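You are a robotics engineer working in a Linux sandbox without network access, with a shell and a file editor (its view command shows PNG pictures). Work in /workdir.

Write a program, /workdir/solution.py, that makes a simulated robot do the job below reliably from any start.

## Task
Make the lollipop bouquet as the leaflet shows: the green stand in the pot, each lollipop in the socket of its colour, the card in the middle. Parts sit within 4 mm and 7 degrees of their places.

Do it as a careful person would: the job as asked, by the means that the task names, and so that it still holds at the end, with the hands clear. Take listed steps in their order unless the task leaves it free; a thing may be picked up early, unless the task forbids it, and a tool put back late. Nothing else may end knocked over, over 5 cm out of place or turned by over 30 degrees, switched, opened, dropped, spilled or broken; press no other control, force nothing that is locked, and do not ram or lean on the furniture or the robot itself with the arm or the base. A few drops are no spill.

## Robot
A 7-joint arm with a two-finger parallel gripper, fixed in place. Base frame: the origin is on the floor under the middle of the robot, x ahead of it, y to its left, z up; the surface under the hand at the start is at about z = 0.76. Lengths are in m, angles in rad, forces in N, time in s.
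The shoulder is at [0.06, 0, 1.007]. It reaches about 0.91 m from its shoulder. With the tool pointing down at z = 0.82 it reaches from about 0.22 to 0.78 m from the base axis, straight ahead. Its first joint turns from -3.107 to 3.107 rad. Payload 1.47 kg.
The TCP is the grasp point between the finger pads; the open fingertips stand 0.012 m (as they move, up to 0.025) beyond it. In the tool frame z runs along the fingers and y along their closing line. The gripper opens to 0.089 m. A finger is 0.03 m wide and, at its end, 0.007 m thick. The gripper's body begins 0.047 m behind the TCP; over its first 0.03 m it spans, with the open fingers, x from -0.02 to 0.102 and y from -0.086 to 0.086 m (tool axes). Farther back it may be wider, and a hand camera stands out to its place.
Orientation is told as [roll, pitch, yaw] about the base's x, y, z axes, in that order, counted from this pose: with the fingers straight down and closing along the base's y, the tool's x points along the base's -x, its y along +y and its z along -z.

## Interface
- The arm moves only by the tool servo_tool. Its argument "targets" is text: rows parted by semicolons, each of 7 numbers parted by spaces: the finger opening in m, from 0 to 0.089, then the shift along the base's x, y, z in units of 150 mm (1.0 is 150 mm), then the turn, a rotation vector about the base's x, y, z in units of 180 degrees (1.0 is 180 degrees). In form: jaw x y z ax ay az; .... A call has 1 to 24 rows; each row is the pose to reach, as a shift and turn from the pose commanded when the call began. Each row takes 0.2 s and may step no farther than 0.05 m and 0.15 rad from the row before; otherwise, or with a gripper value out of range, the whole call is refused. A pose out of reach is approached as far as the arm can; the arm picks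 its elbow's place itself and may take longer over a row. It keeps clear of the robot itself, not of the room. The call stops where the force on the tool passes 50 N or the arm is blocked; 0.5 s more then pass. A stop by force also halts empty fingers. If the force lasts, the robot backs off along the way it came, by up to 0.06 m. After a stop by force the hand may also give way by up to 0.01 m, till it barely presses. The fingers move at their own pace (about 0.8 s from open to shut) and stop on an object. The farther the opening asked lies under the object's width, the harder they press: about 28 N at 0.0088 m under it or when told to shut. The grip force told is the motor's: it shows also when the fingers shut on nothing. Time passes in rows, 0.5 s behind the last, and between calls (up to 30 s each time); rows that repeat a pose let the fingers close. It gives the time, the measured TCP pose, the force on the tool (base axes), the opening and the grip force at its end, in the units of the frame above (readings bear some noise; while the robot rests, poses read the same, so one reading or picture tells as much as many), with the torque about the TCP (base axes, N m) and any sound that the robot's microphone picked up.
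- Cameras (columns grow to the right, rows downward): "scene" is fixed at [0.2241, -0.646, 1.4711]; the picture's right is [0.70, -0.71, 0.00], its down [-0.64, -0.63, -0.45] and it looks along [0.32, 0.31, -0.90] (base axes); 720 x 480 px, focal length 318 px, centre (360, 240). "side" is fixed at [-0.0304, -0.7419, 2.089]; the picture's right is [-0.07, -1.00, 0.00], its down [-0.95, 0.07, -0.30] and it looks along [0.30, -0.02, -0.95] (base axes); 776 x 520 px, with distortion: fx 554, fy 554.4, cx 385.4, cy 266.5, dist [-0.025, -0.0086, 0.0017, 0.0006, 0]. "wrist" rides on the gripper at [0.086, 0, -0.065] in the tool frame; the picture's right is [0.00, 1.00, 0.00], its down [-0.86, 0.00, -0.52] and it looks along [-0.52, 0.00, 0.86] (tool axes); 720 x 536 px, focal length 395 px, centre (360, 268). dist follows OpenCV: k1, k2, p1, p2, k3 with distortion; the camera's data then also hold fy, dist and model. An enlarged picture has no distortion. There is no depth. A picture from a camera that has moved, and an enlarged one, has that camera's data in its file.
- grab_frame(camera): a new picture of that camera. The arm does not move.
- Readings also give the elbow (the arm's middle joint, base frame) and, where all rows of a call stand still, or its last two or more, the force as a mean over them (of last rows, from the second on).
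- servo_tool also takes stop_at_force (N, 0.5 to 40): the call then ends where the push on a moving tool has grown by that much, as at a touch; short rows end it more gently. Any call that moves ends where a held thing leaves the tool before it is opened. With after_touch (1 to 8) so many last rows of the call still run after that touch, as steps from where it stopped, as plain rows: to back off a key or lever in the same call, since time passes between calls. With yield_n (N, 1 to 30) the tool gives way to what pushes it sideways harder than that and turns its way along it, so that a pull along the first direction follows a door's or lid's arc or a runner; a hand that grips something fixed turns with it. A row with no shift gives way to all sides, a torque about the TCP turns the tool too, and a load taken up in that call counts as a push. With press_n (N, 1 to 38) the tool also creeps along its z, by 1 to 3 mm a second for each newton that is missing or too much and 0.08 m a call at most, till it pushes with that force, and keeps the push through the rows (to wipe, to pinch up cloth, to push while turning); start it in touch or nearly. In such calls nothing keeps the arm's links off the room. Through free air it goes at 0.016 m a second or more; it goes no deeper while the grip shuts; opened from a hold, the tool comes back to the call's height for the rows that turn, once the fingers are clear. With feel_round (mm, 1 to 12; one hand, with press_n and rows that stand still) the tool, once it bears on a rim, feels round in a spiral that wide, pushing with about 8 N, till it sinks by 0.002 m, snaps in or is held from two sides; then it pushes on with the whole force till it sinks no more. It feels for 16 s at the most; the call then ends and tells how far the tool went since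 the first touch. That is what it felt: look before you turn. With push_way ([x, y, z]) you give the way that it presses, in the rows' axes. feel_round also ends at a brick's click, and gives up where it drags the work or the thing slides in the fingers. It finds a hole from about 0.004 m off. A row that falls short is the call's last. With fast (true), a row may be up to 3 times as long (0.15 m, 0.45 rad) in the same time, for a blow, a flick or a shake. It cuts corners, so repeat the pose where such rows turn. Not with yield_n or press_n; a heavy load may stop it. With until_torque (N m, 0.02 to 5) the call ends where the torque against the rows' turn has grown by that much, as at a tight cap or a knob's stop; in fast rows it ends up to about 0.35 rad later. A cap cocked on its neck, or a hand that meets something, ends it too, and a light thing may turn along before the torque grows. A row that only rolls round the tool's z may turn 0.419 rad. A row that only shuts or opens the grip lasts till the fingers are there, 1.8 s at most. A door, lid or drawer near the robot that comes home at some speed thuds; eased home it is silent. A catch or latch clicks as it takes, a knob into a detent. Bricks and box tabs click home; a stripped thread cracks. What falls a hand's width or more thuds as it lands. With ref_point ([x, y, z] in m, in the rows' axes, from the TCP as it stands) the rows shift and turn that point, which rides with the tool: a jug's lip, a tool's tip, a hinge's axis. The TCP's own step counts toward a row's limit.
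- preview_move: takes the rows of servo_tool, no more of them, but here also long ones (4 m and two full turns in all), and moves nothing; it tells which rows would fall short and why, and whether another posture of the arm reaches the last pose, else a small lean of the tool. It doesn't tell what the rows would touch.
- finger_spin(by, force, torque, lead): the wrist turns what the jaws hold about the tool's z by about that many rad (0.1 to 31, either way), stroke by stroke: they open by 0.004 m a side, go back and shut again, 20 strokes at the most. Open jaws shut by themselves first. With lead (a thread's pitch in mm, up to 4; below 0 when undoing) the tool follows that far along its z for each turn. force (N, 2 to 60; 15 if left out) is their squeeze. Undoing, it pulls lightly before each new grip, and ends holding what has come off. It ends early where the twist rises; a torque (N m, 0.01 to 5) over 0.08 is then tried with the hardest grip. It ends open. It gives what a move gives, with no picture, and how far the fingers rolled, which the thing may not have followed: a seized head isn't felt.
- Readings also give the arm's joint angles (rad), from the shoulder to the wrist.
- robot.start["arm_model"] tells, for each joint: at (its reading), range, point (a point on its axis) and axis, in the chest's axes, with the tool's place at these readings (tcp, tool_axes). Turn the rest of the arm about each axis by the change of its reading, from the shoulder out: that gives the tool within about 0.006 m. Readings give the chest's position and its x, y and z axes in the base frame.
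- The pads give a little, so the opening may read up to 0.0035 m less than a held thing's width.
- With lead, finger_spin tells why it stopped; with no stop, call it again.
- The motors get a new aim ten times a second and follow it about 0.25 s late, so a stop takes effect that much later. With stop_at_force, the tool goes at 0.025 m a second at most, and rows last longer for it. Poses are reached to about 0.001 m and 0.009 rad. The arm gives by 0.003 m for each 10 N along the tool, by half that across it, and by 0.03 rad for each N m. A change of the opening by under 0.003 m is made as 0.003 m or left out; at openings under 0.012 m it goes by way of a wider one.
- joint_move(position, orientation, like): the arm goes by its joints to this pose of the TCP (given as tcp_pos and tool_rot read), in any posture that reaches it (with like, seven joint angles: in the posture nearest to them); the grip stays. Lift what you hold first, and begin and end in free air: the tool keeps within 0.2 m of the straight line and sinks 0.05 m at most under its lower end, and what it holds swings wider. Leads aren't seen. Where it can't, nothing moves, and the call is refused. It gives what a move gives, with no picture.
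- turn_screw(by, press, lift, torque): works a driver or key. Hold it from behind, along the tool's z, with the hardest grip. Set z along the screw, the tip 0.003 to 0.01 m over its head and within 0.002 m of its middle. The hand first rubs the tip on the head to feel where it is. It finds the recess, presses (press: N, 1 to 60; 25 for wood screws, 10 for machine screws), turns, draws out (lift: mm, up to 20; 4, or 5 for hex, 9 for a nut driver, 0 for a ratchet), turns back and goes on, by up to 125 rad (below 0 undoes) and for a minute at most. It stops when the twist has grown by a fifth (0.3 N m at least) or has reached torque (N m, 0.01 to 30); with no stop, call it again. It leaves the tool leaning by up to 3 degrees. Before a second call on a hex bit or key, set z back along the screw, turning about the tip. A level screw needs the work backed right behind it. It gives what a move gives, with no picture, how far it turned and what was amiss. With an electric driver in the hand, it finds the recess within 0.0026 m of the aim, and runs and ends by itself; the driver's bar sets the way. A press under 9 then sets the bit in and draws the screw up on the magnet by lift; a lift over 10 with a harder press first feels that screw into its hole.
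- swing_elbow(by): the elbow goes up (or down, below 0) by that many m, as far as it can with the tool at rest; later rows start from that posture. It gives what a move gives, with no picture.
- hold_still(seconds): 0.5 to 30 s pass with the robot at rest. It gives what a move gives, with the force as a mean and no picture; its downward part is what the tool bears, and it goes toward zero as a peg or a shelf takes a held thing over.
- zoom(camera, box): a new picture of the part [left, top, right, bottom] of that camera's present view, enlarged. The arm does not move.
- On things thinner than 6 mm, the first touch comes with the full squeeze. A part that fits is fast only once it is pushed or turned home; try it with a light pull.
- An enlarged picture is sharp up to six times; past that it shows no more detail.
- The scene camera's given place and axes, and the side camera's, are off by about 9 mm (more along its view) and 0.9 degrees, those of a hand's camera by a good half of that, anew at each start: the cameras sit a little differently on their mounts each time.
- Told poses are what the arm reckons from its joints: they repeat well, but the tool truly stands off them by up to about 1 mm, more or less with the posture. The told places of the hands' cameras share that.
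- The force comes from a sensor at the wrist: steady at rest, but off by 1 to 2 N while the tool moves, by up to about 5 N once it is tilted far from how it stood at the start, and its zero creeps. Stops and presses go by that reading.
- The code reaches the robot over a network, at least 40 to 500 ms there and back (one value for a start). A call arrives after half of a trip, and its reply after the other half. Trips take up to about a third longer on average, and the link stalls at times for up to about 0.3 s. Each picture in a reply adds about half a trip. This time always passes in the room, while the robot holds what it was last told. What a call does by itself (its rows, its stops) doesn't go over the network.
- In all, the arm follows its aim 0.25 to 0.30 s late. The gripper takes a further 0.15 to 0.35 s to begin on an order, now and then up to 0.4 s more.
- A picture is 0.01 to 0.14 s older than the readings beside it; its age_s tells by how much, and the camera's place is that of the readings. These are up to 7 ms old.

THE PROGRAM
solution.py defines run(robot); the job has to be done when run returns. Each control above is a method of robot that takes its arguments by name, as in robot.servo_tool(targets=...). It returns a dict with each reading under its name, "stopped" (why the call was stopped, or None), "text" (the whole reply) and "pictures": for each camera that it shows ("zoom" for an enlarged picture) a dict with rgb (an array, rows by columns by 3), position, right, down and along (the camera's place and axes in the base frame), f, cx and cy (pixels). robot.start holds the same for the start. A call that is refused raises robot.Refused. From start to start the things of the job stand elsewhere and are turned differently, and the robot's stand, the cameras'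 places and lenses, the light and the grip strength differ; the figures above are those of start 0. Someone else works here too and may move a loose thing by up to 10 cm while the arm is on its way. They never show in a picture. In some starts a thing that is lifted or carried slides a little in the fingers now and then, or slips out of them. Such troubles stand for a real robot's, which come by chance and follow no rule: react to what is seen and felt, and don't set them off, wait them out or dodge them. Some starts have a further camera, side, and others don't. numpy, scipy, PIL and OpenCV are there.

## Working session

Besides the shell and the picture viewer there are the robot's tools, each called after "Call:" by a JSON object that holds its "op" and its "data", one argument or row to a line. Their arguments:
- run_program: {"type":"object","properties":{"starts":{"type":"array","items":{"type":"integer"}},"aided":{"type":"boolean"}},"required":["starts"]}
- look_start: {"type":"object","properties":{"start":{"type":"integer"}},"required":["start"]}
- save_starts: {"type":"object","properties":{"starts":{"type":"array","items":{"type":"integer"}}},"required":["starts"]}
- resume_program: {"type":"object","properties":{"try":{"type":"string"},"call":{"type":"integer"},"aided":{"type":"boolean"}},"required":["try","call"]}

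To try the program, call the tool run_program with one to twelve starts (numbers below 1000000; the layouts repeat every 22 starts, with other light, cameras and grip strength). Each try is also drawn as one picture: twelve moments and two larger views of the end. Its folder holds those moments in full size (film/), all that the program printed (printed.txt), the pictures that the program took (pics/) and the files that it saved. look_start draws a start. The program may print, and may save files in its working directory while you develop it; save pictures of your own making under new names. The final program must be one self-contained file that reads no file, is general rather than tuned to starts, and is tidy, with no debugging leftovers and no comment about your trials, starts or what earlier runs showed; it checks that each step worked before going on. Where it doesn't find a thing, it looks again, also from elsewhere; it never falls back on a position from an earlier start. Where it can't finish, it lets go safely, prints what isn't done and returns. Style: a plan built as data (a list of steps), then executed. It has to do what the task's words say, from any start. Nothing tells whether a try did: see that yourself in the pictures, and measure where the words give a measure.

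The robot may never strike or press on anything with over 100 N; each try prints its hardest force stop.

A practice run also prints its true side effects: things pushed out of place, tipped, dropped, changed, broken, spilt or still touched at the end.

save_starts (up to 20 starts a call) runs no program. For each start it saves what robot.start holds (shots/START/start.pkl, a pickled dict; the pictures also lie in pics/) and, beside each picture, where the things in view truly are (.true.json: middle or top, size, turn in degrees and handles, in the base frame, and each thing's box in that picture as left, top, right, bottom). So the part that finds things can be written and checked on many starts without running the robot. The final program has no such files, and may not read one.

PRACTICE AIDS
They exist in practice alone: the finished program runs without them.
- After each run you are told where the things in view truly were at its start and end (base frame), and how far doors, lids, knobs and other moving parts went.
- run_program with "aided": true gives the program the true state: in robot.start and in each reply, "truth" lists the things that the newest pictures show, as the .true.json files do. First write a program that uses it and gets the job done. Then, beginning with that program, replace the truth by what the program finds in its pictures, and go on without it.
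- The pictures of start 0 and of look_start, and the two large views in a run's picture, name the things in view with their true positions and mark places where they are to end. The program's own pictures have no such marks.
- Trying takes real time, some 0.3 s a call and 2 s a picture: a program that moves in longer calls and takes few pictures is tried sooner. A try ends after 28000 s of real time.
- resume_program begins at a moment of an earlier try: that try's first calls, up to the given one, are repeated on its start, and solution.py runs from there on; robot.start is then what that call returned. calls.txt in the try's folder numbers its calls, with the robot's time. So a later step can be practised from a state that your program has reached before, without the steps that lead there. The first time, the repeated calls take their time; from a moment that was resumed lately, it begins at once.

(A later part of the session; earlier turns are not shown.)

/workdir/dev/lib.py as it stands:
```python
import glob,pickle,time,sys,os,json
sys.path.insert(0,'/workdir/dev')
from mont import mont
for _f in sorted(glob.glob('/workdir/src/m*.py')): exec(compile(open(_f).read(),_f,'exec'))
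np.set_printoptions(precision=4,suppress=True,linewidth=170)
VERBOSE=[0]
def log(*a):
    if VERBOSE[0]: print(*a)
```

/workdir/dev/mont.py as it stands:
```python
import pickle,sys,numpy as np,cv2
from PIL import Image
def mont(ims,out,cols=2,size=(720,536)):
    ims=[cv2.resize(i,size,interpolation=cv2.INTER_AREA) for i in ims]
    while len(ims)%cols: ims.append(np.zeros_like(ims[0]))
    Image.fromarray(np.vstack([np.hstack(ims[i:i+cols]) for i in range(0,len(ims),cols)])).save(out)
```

```bash
cd /workdir; cat src/m9*.py dev/devlog.py dev/p7.py dev/rv.py
```

```text
# ---------------------------------------------------------------- keeping track of the things

THINGS = ("holder", "card holder", "pot", "stand", "card", *COLOURS)

# Each stop of a tour has the camera's place, 0.38 m over the board, and the point on the board that it looks at.
TOURS = [[((-0.36, -0.14), (-0.31, -0.05)), ((-0.30, 0.10), (-0.28, -0.05)), ((-0.05, 0.10), (-0.05, -0.07)),
          ((0.20, 0.07), (0.15, -0.07)), ((0.18, -0.18), (0.17, -0.04)), ((-0.08, -0.15), (-0.08, -0.05))],
         [((-0.16, -0.10), (-0.10, 0.08)), ((0.12, -0.10), (0.10, 0.08)), ((0.30, -0.10), (0.28, 0.02)),
          ((0.04, -0.02), (0.00, -0.10)), ((-0.22, 0.00), (-0.30, 0.05)), ((-0.45, 0.05), (-0.48, 0.02)),
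          ((-0.48, -0.15), (-0.45, -0.05))]]

# What the arm keeps clear of, in the board's frame, before it has seen the things.
UNSEEN = [box((-1.0, 0.45), (-0.2, 1.0), (-0.05, 0.0)), box((-0.4, 0.3), (0.15, 0.4), (0, 0.27)),
          box((-0.4, 0.3), (-0.15, 0.15), (0, 0.09)), box((0.12, 0.36), (-0.05, 0.15), (0, 0.2))]

# How far a thing may lie off its known pose, along and about its own axes.
FLAT_SPREAD = (0.003, 0.003, 0.001, 0, 0, 0.04)
SPREADS = {"card": (0.002, 0.002, 0.001, 0.015, 0.015, 0.06),
           **dict.fromkeys(COLOURS, (0.0012, 0.003, 0.003, 0.04, 0.015, 0))}


class Lost(Trouble):
    """A thing is not where it was."""


class Bench:
    """Where the things are, kept up to date with the hand camera."""

    def __init__(self, arm):
        self.arm, self.poses = arm, {}
        self.mount, self.gain = np.eye(4), np.ones(3, np.float32)

    def picture(self):
        view = self.arm.picture()
        view.pose, view.gain = view.told @ self.mount, self.gain
        log_view(view, self)
        return view

    def tour(self, stops, board, solids):
        views = []
        for eye, target in stops:
            eye, target = put(board, [[*eye, 0.38], [*target, 0]])
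            self.arm.face(target, norm(eye - target), eye - target, solids)
            views.append(self.picture())
        return views

    def discover(self):
        """Finds the workplace and the things on it, and how the hand camera sits."""
        self.arm.grip(WIDE_OPEN)
        seen = [View(picture) for picture in self.arm.robot.start["pictures"].values()]
        for stops in TOURS:
            board = spot_board(seen, self.arm.kinematics.shoulder)[1]
            views = self.tour(stops, board, [solid.at(board) for solid in UNSEEN])
            self.mount, board = calibrate(views, board)
            if board.support > 0.5:
                break
            seen += views
        else:
            raise Trouble("the work board was not found")
        self.gain = white_balance(views, board.pose)
        for view in views:
            view.gain = self.gain
        table = fit(MODELS["table"], views, board.pose, (0.03, 0.015, 0, 0, 0, 0.025)).pose
        leaflet = fit(MODELS["leaflet"], views, table @ frame((0.045, 0.173, 0)), (0.02, 0.008, 0, 0, 0, 0.01)).pose
        self.poses.update(board=board.pose, table=table, gifts=table, leaflet=leaflet)
        missing = self.find(THINGS, views)
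        if missing:
            self.survey(missing, TOURS[1:] + TOURS[:1])

    def find(self, names, views):
        """Finds these things in the views and tells which of them it could not."""
        missing = []
        for name in names:
            guesses = [self.poses.pop(name)] if name in self.poses else []
            if name in ("card", *COLOURS) and "stand" in self.poses:
                guesses.append(self.poses["stand"] @ BERTHS[name].seats[0])
            finder = Finder(views, self.poses)
            pose = finder.best(name, guesses, SPREADS.get(name, FLAT_SPREAD), 0.62)
            pose = finder.find(name) if pose is None else pose
            if pose is None:
                missing.append(name)
            else:
                self.poses[name] = pose
            log("found", name, None if pose is None else (local(self.poses["board"], pose[:3, 3]) * 1e3).round(1))
        return missing

    def survey(self, names, tours=TOURS):
        """Looks for these things from one set of places, and for those still missing from the next."""
        board = self.poses["board"]
        for stops in tours:
            names = names and self.find(names, self.tour(stops, board, solids_of(self.poses) + [solid.at(board) for solid in UNSEEN]))

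    def pose(self, name):
        if name not in self.poses:
            raise Lost(f"the {name} was not found")
        return self.poses[name]

    def refit(self, name, views, spread=None, **options):
        """Makes a thing's pose more exact from close views."""
        model = MODELS[name]
        found = fit(model, views, self.pose(name), spread or SPREADS.get(name, FLAT_SPREAD),
                    solids_of(self.poses, but=[name, *FLOOR]), **options)
        log("  refit", name, round(found.support, 2), found.marks, (local(self.poses[name], found.pose[:3, 3]) * 1e3).round(1), np.degrees(turn_between(np.eye(3), (inverse(self.poses[name]) @ found.pose)[:3, :3])).round(1), "doubt", (found.doubt * 1e3).round(1))
        if found.marks < 12 or found.support < 0.45:
            raise Lost(f"the {name} is not where it was")
        self.poses[name] = found.pose

    def seated(self, name):
        """Whether a part sits in its place in the bouquet."""
        berth = BERTHS[name]
        if name not in self.poses or berth.host not in self.poses:
            return False
        pose, seats = self.poses[name], self.poses[berth.host] @ berth.seats
        shifts = norm(put(seats, [TIPS[name]])[:, 0] - put(pose, TIPS[name]))
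        turns = angle(seats[:, :3, 2], pose[:3, 2]) if name in COLOURS else norm(turn_between(seats[:, :3, :3], pose[:3, :3]))
        log("  seated?", name, round(shifts.min() * 1e3, 1), np.degrees(turns.min()).round(1))
        return bool(((shifts < 0.0035) & (turns < np.radians(5))).any())


# ---------------------------------------------------------------- handling the parts

# How far a part may have moved in the fingers, along and about the tool's axes.
SLIDE = (0.002, 0.0005, 0.002, 0.02, 0.06, 0.02)


class Builder:
    """Takes parts and puts them in their places."""

    def __init__(self, robot):
        self.arm = Arm(robot)
        self.bench = Bench(self.arm)
        self.poses = self.bench.poses
        self.part = self.grasp = self.held = None
        self.glimpses = []

    def planner(self, name):
        self.bench.pose(name)
        return Planner(self.arm.kinematics, self.poses, name)

    def hold_on(self, name, grasp, held):
        self.part, self.grasp, self.held = name, grasp, held
        self.arm.load = beads_of([solid.at(held) for solid in MODELS[name].bulk], 0.01)
        self.poses[name] = self.arm.pose @ held

    def let_go(self):
        self.poses[self.part] = self.arm.pose @ self.held
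        self.arm.grip(self.grasp.hold.opening)
        self.part, self.arm.load = None, NO_LOAD

    def gripping(self, hold):
        return 0.4 * hold.width < self.arm.width and abs(self.arm.width - hold.width) < 0.005

    def inspect(self, afresh=False):
        """Takes a picture and finds from it, and from the one before, how the part lies in the fingers."""
        if not self.gripping(self.grasp.hold):
            raise Lost(f"the {self.part} left the fingers")
        view = self.bench.picture()
        self.glimpses = [view.in_hand()] + ([] if afresh else self.glimpses[:1])
        others = [solid.at(inverse(view.tool)) for solid in solids_of(self.poses, but=[self.part, *FLOOR])]
        found = fit(MODELS[self.part], self.glimpses, self.held, SLIDE, others, frame(0.015 * Z), held=True)
        log("  held", self.part, round(found.support, 2), found.marks, "at", (found.pose[:3, 3] * 1e3).round(1), "tip", (put(found.pose, TIPS[self.part]) * 1e3).round(1), "turn", np.degrees(turn_between(self.held[:3, :3], found.pose[:3, :3])).round(1), "doubt", (found.doubt * 1e3).round(1))
        if found.support < 0.35:
            raise Trouble(f"the {self.part} does not show in the fingers")
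        self.hold_on(self.part, self.grasp, found.pose)
        return view

    def take(self, name, grasp):
        arm, hold = self.arm, grasp.hold
        relative = inverse(self.poses[name]) @ grasp.tool
        arm.grip(hold.opening)
        arm.travel(grasp.posture, solids_of(self.poses))
        views = [self.bench.picture()]
        self.bench.refit(name, views)
        arm.glide(shifted(self.poses[name] @ relative, 0.45 * grasp.hover), step=0.015)
        views.append(self.bench.picture())
        self.bench.refit(name, views)
        tool = self.poses[name] @ relative
        arm.glide(shifted(tool, 0.4 * grasp.hover))
        if arm.move(tool, step=0.003, stop_at_force=4):
            if norm(arm.pose[:3, 3] - tool[:3, 3]) > 0.003:
                raise Trouble("the fingers met something")
            arm.glide(shifted(arm.pose, 0.001 * unit(grasp.hover)))
        arm.grip(max(hold.width - 0.012, 0))
        if not self.gripping(hold):
            raise Lost(f"the fingers missed the {name}")
        self.hold_on(name, grasp, inverse(relative))
        arm.glide(shifted(arm.pose, way_out(self.poses[name])), step=0.005, stop_at_force=15)
        self.inspect(afresh=True)

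    def tool_for(self, berth, seat, height=0.0):
        """The tool's pose that holds the part this far over a seat."""
        return self.poses[berth.host] @ shifted(seat, -height * berth.way) @ inverse(self.held)

    def aim(self, berth, seat):
        """Brings the part just over the berth's mouth by sight; False if the way needs planning anew."""
        planned = self.tool_for(berth, seat, berth.depth + 0.005)
        for _ in range(4):
            view = self.inspect()
            if berth.depth:
                self.bench.refit(berth.host, [view])
            tool = self.tool_for(berth, seat, berth.depth + 0.005)
            if norm(tool[:3, 3] - planned[:3, 3]) > 0.015:
                return False
            change = norm(tool[:3, 3] - self.arm.pose[:3, 3])
            self.arm.glide(tool, step=0.012)
            if change < 0.002 or not berth.depth:
                break
        return True

    def push(self, berth, seat):
        """Lowers the part until it bears, and tells how far it then stands over its seat."""
        self.arm.move(self.tool_for(berth, seat, -EXTRA), step=0.002, stop_at_force=6)
        way = self.poses[berth.host][:3, :3] @ berth.way
        short = (self.tool_for(berth, seat)[:3, 3] - self.arm.pose[:3, 3]) @ way
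        log("push", self.part, "short", round(short * 1e3, 1), self.arm.force)
        if berth.depth:
            self.bench.refit(berth.host, [self.inspect(afresh=True)])
            self.bench.seated(self.part)
        return short

    def bring(self, berth):
        arm, name = self.arm, self.part
        for _ in range(4):
            self.poses[name] = arm.pose @ self.held
            delivery = self.planner(name).delivery([self.grasp._replace(tool=arm.pose)], berth)
            if not delivery:
                raise Trouble("the part cannot be brought to its place as it is held")
            arm.travel(delivery.posture, solids_of(self.poses, but=[name]))
            if self.aim(berth, delivery.seat):
                if self.push(berth, delivery.seat) < 0.003 + EXTRA:
                    break
                arm.glide(self.tool_for(berth, delivery.seat, berth.depth + 0.03), step=0.01)
        else:
            raise Trouble("the part does not go in")
        self.let_go()
        arm.glide(shifted(arm.pose, -0.06 * arm.pose[:3, 2]), step=0.012)
        self.bench.refit(name, [self.bench.picture()])

    def transfer(self, name, berth):
        delivery = self.planner(name).choose(berth)
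        log("== transfer", name, berth.host, delivery and (delivery.grasp.hold[:4], round(delivery.grasp.merit, 2), round(delivery.merit, 2)))
        if delivery:
            self.take(name, delivery.grasp)
            self.bring(berth)
        return bool(delivery)


import pickle, time, traceback
_VIEWS = []
def log(*a):
    with open('log.txt', 'a') as f: print(*a, file=f)
def log_view(view, bench):
    _VIEWS.append(dict(told=view.told, pose=view.pose, opening=view.opening, gain=view.gain, poses=dict(bench.poses), joints=bench.arm.joints, offset=bench.arm.offset, mount=bench.mount))
    log('  picture', len(_VIEWS) - 1)
    pickle.dump(_VIEWS, open('views.pkl', 'wb'))
np.set_printoptions(precision=3, suppress=True, linewidth=170)

EXTRA = 0.03
def run(robot):
    b = Builder(robot); P = b.poses
    b.bench.discover()
    berth = BERTHS['stand']; k = np.argmax((P['pot'] @ berth.seats)[:, :3, 1] @ P['board'][:3, 1])
    try:
        b.transfer('stand', berth._replace(seats=berth.seats[k:k + 1])); b.bench.seated('stand')
        for c in ('red', 'purple', 'card'):
            b.transfer(c, BERTHS[c]); b.bench.seated(c)
    except Trouble:
        log(traceback.format_exc()); print('trouble')
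import sys; sys.path.insert(0,'/workdir/dev')
from lib import *
from PIL import Image
def views(run):
    d=glob.glob(f'/workdir/runs/{run}')[0]; L=pickle.load(open(d+'/views.pkl','rb'))
    F=[f for f in sorted(glob.glob(d+'/pics/*_wrist.png')) if not f.endswith('000_wrist.png')]
    return L,F
def view(run,k):
    L,F=views(run); e=L[k]; j=json.load(open(F[k][:-3]+'json')); j['rgb']=np.array(Image.open(F[k]).convert('RGB'))
    v=View(j,e['offset'],e['opening']); v.pose=v.told@e['mount']; v.gain=e['gain']; v.poses=e['poses']; v.next=L[k+1]['poses'] if k+1<len(L) else e['poses']; return v
def draw(v,poses,names=None,im=None,col=(255,0,255)):
    im=v.rgb.copy() if im is None else im
    for n in names or poses:
        if n in ('table','gifts','board','leaflet') or n not in poses: continue
        m=MODELS[n].edges(local(poses[n],v.eye))
        for u in v.project(put(poses[n],m[:,:3])):
            if abs(u).max()<3000: cv2.circle(im,(int(u[0]*8),int(u[1]*8)),6,col,-1,cv2.LINE_AA,3)
    return im
if __name__=='__main__':
    run=sys.argv[1]; ks=[int(a) for a in sys.argv[2:] if a.lstrip('-').isdigit()]; ov='o' in sys.argv
    ims=[]
    for k in ks:
        v=view(run,k); im=draw(v,v.poses) if ov else v.rgb.copy(); cv2.putText(im,str(k),(5,25),0,.9,(255,255,0),2); ims.append(im)
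    n=len(ims); mont(ims,'/workdir/pics/a.png',1 if n==1 else 2 if n<5 else 3,(720,536) if n<5 else (480,357))
```

```bash
cd /workdir; ls runs/013_start0 runs/013_start0/film; cat runs/013_start0/printed.txt | head -30; grep -v '^    \.' runs/013_start0/log.txt | tail -90 | cut -c1-200
```

```text
runs/013_start0:
calls.txt
film
film.png
log.txt
pics
printed.txt
solution.py
views.pkl

runs/013_start0/film:
00_0s.png
01_12s.png
02_35s.png
03_48s.png
04_68s.png
05_80s.png
06_98s.png
07_111s.png
08_133s.png
09_149s.png
10_179s.png
11_192s.png
  refit stand 0.87 204 [-0.2  0.3 -0.4] [-0.  -0.   0.1] doubt [0.1 0.1 0.2 0.  0.  1.9]
  seated? stand 0.6 0.2
== transfer red stand ((0, <function plumb at 0x7f85ce34b920>, 0.046, 0.03), np.float64(2.0), np.float64(4.0))
jump off by 0.02 
jump off by 0.01 
jump off by 0.03 
jump off by 0.01 
jump off by 0.02 
jump off by 0.02 
  picture 13
  refit red 0.81 118 [-0.4 -0.5 -0.2] [-0.4 -0.8  0. ] doubt [0.6 0.1 0.1 1.8 5.  0. ]
  picture 14
  refit red 0.81 236 [0.3 0.2 0.1] [ 0.1 -0.1 -0. ] doubt [0.4 0.1 0.  1.1 3.1 0. ]
  picture 15
  held red 0.84 118 at [-7.2 -0.1 16.5] tip [ 59.9  -0.8 106.2] turn [ 0.3 -0.  -0.2] doubt [ 0.2  0.1  0.2 11.7  2.6 15.6]
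jump off by 0.01 
jump off by 0.04 
jump off by 0.01 
jump off by 0.01 
jump off by 0.01 
  picture 16
  held red 0.79 235 at [-6.3 -0.1 15.5] tip [ 59.8  -0.6 105.9] turn [-0.1 -0.6  0. ] doubt [ 0.2  0.1  0.1 11.5  1.9 15.6]
  refit stand 0.82 207 [0.8 1.  0.4] [ 0.   0.  -0.1] doubt [0.1 0.4 0.3 0.  0.  2.6]
  picture 17
  held red 0.86 234 at [-5.9 -0.  15.1] tip [ 59.8  -0.4 105.8] turn [-0.1 -0.2  0. ] doubt [ 0.1  0.1  0.1 11.5  1.8 15.8]
  refit stand 0.81 209 [-0.  -0.4  0.1] [-0. -0. -0.] doubt [0.1 0.3 0.1 0.  0.  2.3]
push red short -1.9 [1.3 0.1 0.7]
  picture 18
  held red 0.87 94 at [-5.8 -0.1 15.1] tip [ 61.5  -0.  104.6] turn [-0.2  1.   0.1] doubt [ 0.2  0.1  0.2 11.7  5.7 15.8]
  refit stand 0.84 202 [0.4 0.1 0.1] [-0. -0.  0.] doubt [0.1 0.3 0.1 0.  0.  2.4]
  seated? red 3.0 1.1
  picture 19
  refit red 0.79 95 [ 1.3 -0.3  0.7] [-0.2 -0.9  0. ] doubt [0.5 0.1 0.2 2.3 8.4 0. ]
  seated? red 3.3 0.2
== transfer purple stand ((0, <function plumb at 0x7f85ce34b920>, 0.046, 0.03), np.float64(2.0), np.float64(4.0))
jump off by 0.01 
jump off by 0.01 
jump off by 0.04 
jump off by 0.21 [-0.21  0.    0.21  0.    0.   -0.01  0.  ]
jump off by 0.01 
  picture 20
  refit purple 0.84 118 [-1.4 -0.4  0.9] [ 0.   0.2 -0. ] doubt [0.6 0.1 0.1 1.8 5.1 0. ]
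  picture 21
  refit purple 0.77 236 [-1.5  0.2  0.1] [-0.1  0.4 -0. ] doubt [0.4 0.1 0.1 1.1 3.3 0. ]
  picture 22
  held purple 0.84 119 at [-6.3 -0.1 14.2] tip [ 58.6  -0.1 105.5] turn [ 0.1 -0.9  0. ] doubt [ 0.2  0.1  0.1 11.4  2.4 15.8]
jump off by 0.03 
jump off by 0.02 
jump off by 0.01 
  picture 23
  held purple 0.61 238 at [-6.7 -0.1 14.3] tip [ 57.7  -0.1 105.9] turn [-0.  -0.3  0. ] doubt [ 0.2  0.1  0.1 11.4  2.2 16.1]
  refit stand 0.8 199 [ 1.2 -1.1  0. ] [-0.   0.  -0.1] doubt [0.4 0.1 0.3 0.  0.  2.6]
  picture 24
  held purple 0.78 238 at [-6.2 -0.  13.3] tip [ 57.5   0.1 105.4] turn [-0.1 -0.4  0. ] doubt [ 0.1  0.1  0.1 11.2  1.7 16.1]
  refit stand 0.81 197 [-0.5  0.   0.1] [-0.  -0.   0.1] doubt [0.3 0.1 0.2 0.  0.  2.4]
push purple short -2.1 [ 1.6  0.2 -0.1]
  picture 25
  held purple 0.82 94 at [-6.1 -0.  13.3] tip [ 59.2  -0.  104.3] turn [ 0.1  1.  -0. ] doubt [ 0.2  0.1  0.2 11.4  5.6 16.2]
  refit stand 0.76 196 [ 0.2 -0.3 -0.1] [-0.  -0.  -0.1] doubt [0.3 0.1 0.1 0.  0.  2.5]
  seated? purple 2.1 0.7
  picture 26
  refit purple 0.77 95 [ 2.6 -0.1  0.2] [ 0.  -1.2 -0. ] doubt [0.5 0.1 0.2 2.2 8.5 0. ]
  seated? purple 2.3 0.6
== transfer card stand ((1, <built-in function array>, 0.02, 0.0058), np.float64(2.0), np.float64(3.43))
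jump off by 0.01 
jump off by 0.01 
jump off by 0.05 
jump off by 0.05 
jump off by 0.01 
  picture 27
  refit card 0.81 62 [ 1.5 -0.6  0. ] [-0.2  0.   0.8] doubt [ 0.2  0.7  0.2 13.1  4.2 47.9]
  picture 28
  refit card 0.54 115 [ 0.2 -0.9 -0.2] [ 0.3 -0.6 -1.1] doubt [ 0.2  0.6  0.2 11.4  3.4 46.2]
  picture 29
  held card 0.8 42 at [-48.2  -0.2 -32.4] tip [65.7  0.1 72.8] turn [-0.1  2.3  0.1] doubt [ 1.5  0.2  1.5 14.6 30.4 14. ]
jump off by 0.05 
  picture 30
  held card 0.87 84 at [-48.   -0.1 -33. ] tip [65.5  0.  72.6] turn [ 0.1 -0.2 -0. ] doubt [ 1.4  0.1  1.3 14.7 28.9 13.6]
  refit stand 0.87 17 [-1.1  0.3  0.1] [ 0.   0.  -0.1] doubt [ 0.3  1.   0.9  0.   0.  11.9]
  picture 31
  held card 0.98 48 at [-47.8  -0.  -32.7] tip [65.3  0.  73.2] turn [ 0.  -0.2 -0. ] doubt [ 1.6  0.2  1.5 14.9 33.3 13.8]
  refit stand 0.81 68 [ 0.1  0.2 -0.2] [-0.  -0.   0.5] doubt [0.1 0.3 0.3 0.  0.  3.7]
push card short -14.8 [0.8 0.3 1.4]
  picture 32
  held card 0.95 12 at [-47.8   0.1 -32.8] tip [65.  -0.1 73.6] turn [ 0.1 -0.2 -0.1] doubt [ 1.9  0.3  1.9 16.  52.  14.9]
  refit stand 0.81 184 [-0.6  0.7 -0. ] [-0.   0.  -0.2] doubt [0.  0.1 0.1 0.  0.  1.5]
  seated? card 14.8 0.4
  picture 33
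  refit card 0.81 36 [-1.   0.8 -1.3] [0.1 0.6 0.5] doubt [ 0.5  1.7  0.3 13.8  5.2 57.1]
  seated? card 13.6 0.8
```

View /workdir/start0/pics/000_scene.png

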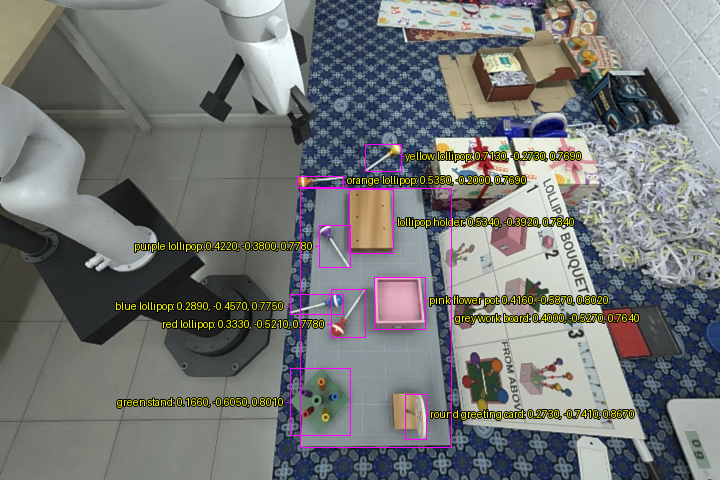

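View /workdir/runs/013_start0/film.png

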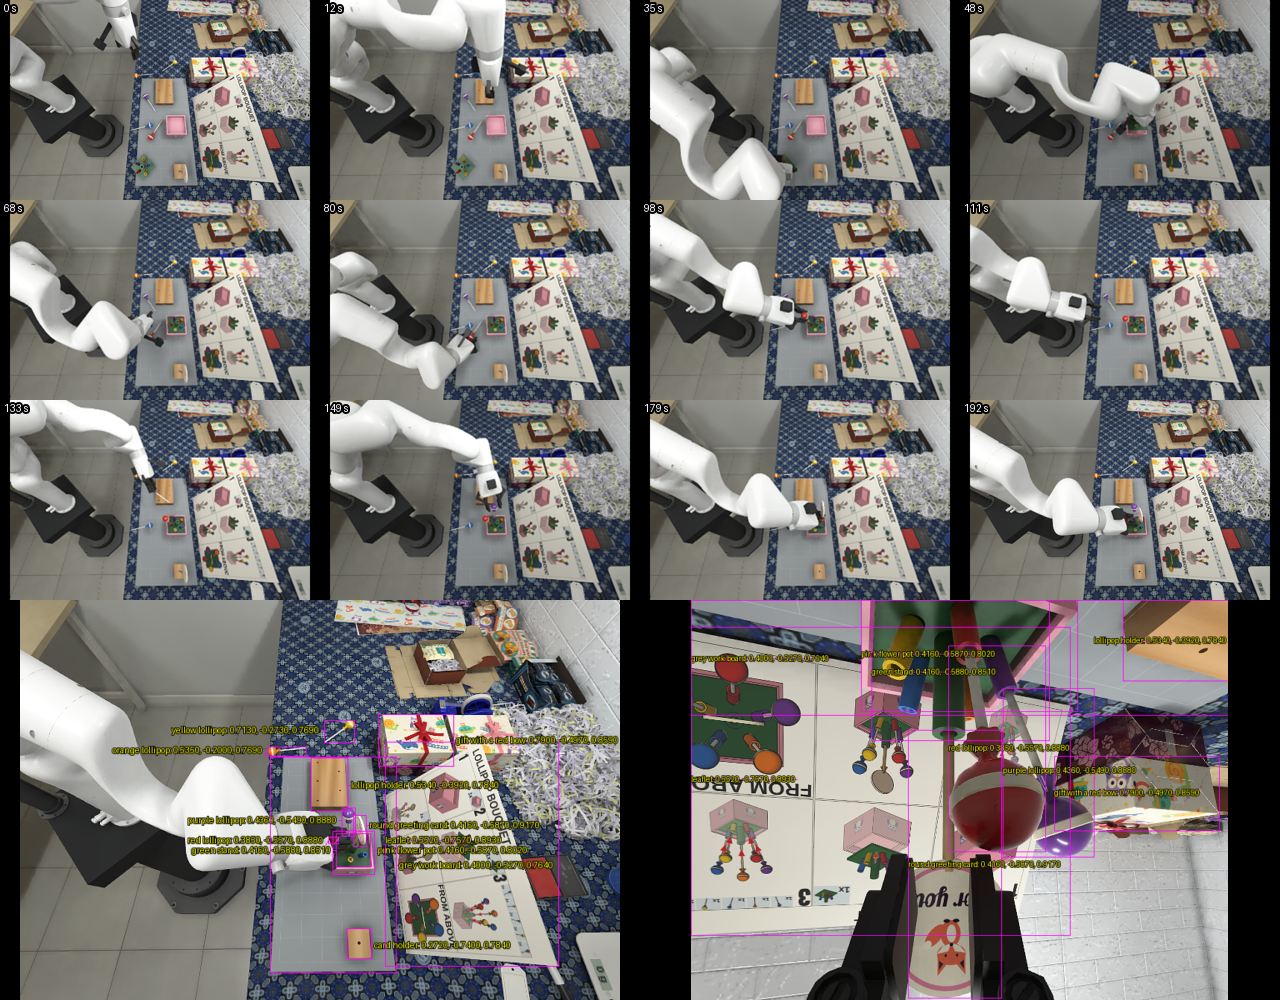

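```bash
cd /workdir; cat dev/lib.py dev/tplan.py; ls shots | head -30; cat shots/0/pics/*scene*.true.json 2>/dev/null | head -c 2500
```

```text
import glob,pickle,time,sys,os,json
sys.path.insert(0,'/workdir/dev')
from mont import mont
for _f in sorted(glob.glob('/workdir/src/m*.py')): exec(compile(open(_f).read(),_f,'exec'))
np.set_printoptions(precision=4,suppress=True,linewidth=170)
VERBOSE=[0]
def log(*a):
    if VERBOSE[0]: print(*a)
import sys; sys.path.insert(0,'/workdir/dev')
from lib import *
W=pickle.load(open('/workdir/dev/worlds.pkl','rb'))
def desc(g,pose):
    h=inverse(g.tool)@pose
    return f"h{g.hold.solid}/{g.hold.opening*1e3:.0f} phi{np.degrees(np.arctan2(h[0,2],h[2,2])):.0f} m{g.merit:.2f}"
def sim(s,P,kin,verbose=True):
    P=dict(P); P['gifts']=P['table']; out=[]; t0=time.time(); ok=True
    def do(name,berth,force=False):
        pl=Planner(kin,P,name)
        if pl.pinned_by() and not force: out.append(name+':pinned'); return False
        if berth is None: berth=pl.clearing()
        d=pl.choose(berth)
        if d is None: out.append(f'{name}>{berth.host}:none'); return False
        g=d.grasp
        out.append(f'{name}>{berth.host} {desc(g,P[name])} d{d.merit-g.merit:.2f}'); P[name]=P[berth.host]@d.seat; return True
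    b=BERTHS['stand']; k=np.argmax((P['pot']@b.seats)[:,:3,1]@P['board'][:3,1]); b=b._replace(seats=b.seats[k:k+1])
    if not do('stand',b):
        near=min(COLOURS,key=lambda c:clearance(P[c],beads_of(LOLLIPOP),solids_of(P,['stand','pot']))[0])
        ok&=do(near,None) and do('stand',b)
    todo=list(COLOURS)
    for rnd in range(4):
        for c in list(todo):
            if do(c,BERTHS[c],rnd>1) or (rnd and do(c,None,rnd>1) and do(c,BERTHS[c])): todo.remove(c)
    ok&=not todo
    ok&=do('card',BERTHS['card'])
    if verbose: print(s,ok,f'{time.time()-t0:.1f}s',' | '.join(out),flush=True)
    return ok,out
if __name__=='__main__':
  for s in [int(a) for a in sys.argv[1:]] or range(12):
    sim(s,W[s],Kinematics(pickle.load(open(f'/workdir/shots/{s}/start.pkl','rb'))))
0
1
10
11
2
3
4
5
6
7
8
9
{"time_s": 0.0, "things": [{"name": "pink flower pot", "centre": [0.416, -0.587, 0.802], "size": [0.098, 0.098, 0.066], "yaw": -45.0, "tilt": 0, "foot_top_z": [0.769, 0.835], "box": [374, 277, 425, 329]}, {"name": "green stand", "centre": [0.166, -0.605, 0.801], "size": [0.085, 0.085, 0.064], "yaw": -89.0, "tilt": 0, "foot_top_z": [0.769, 0.833], "box": [290, 368, 350, 435]}, {"name": "red lollipop", "centre": [0.333, -0.521, 0.778], "size": [0.031, 0.029, 0.127], "yaw": -78.0, "tilt": 84, "foot_top_z": [0.757, 0.8], "box": [331, 289, 365, 337]}, {"name": "yellow lollipop", "centre": [0.713, -0.273, 0.769], "size": [0.031, 0.029, 0.127], "yaw": 78.0, "tilt": 84, "foot_top_z": [0.742, 0.797], "box": [365, 144, 401, 171]}, {"name": "blue lollipop", "centre": [0.289, -0.457, 0.775], "size": [0.031, 0.029, 0.127], "yaw": 57.0, "tilt": 79, "foot_top_z": [0.749, 0.801], "box": [290, 294, 343, 314]}, {"name": "orange lollipop", "centre": [0.535, -0.2, 0.769], "size": [0.031, 0.029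, 0.127], "yaw": -118.0, "tilt": 84, "foot_top_z": [0.742, 0.797], "box": [297, 176, 343, 187]}, {"name": "purple lollipop", "centre": [0.422, -0.38, 0.778], "size": [0.031, 0.029, 0.127], "yaw": 168.0, "tilt": 84, "foot_top_z": [0.757, 0.8], "box": [319, 225, 350, 267]}, {"name": "round greeting card", "centre": [0.273, -0.741, 0.867], "size": [0.06, 0.006, 0.185], "yaw": -135.0, "tilt": 1, "foot_top_z": [0.774, 0.959], "box": [405, 394, 426, 439]}, {"name": "lollipop holder", "centre": [0.534, -0.392, 0.784], "size": [0.17, 0.104, 0.03], "yaw": -135.0, "tilt": 0, "foot_top_z": [0.769, 0.799], "box": [349, 189, 393, 253]}, {"name": "grey work board", "centre": [0.4, -0.527, 0.764], "size": [0.6, 0.29, 0.009], "yaw": -135.0, "tilt": 0, "foot_top_z": [0.76, 0.769], "box": [300, 188, 451, 447]}]}
```

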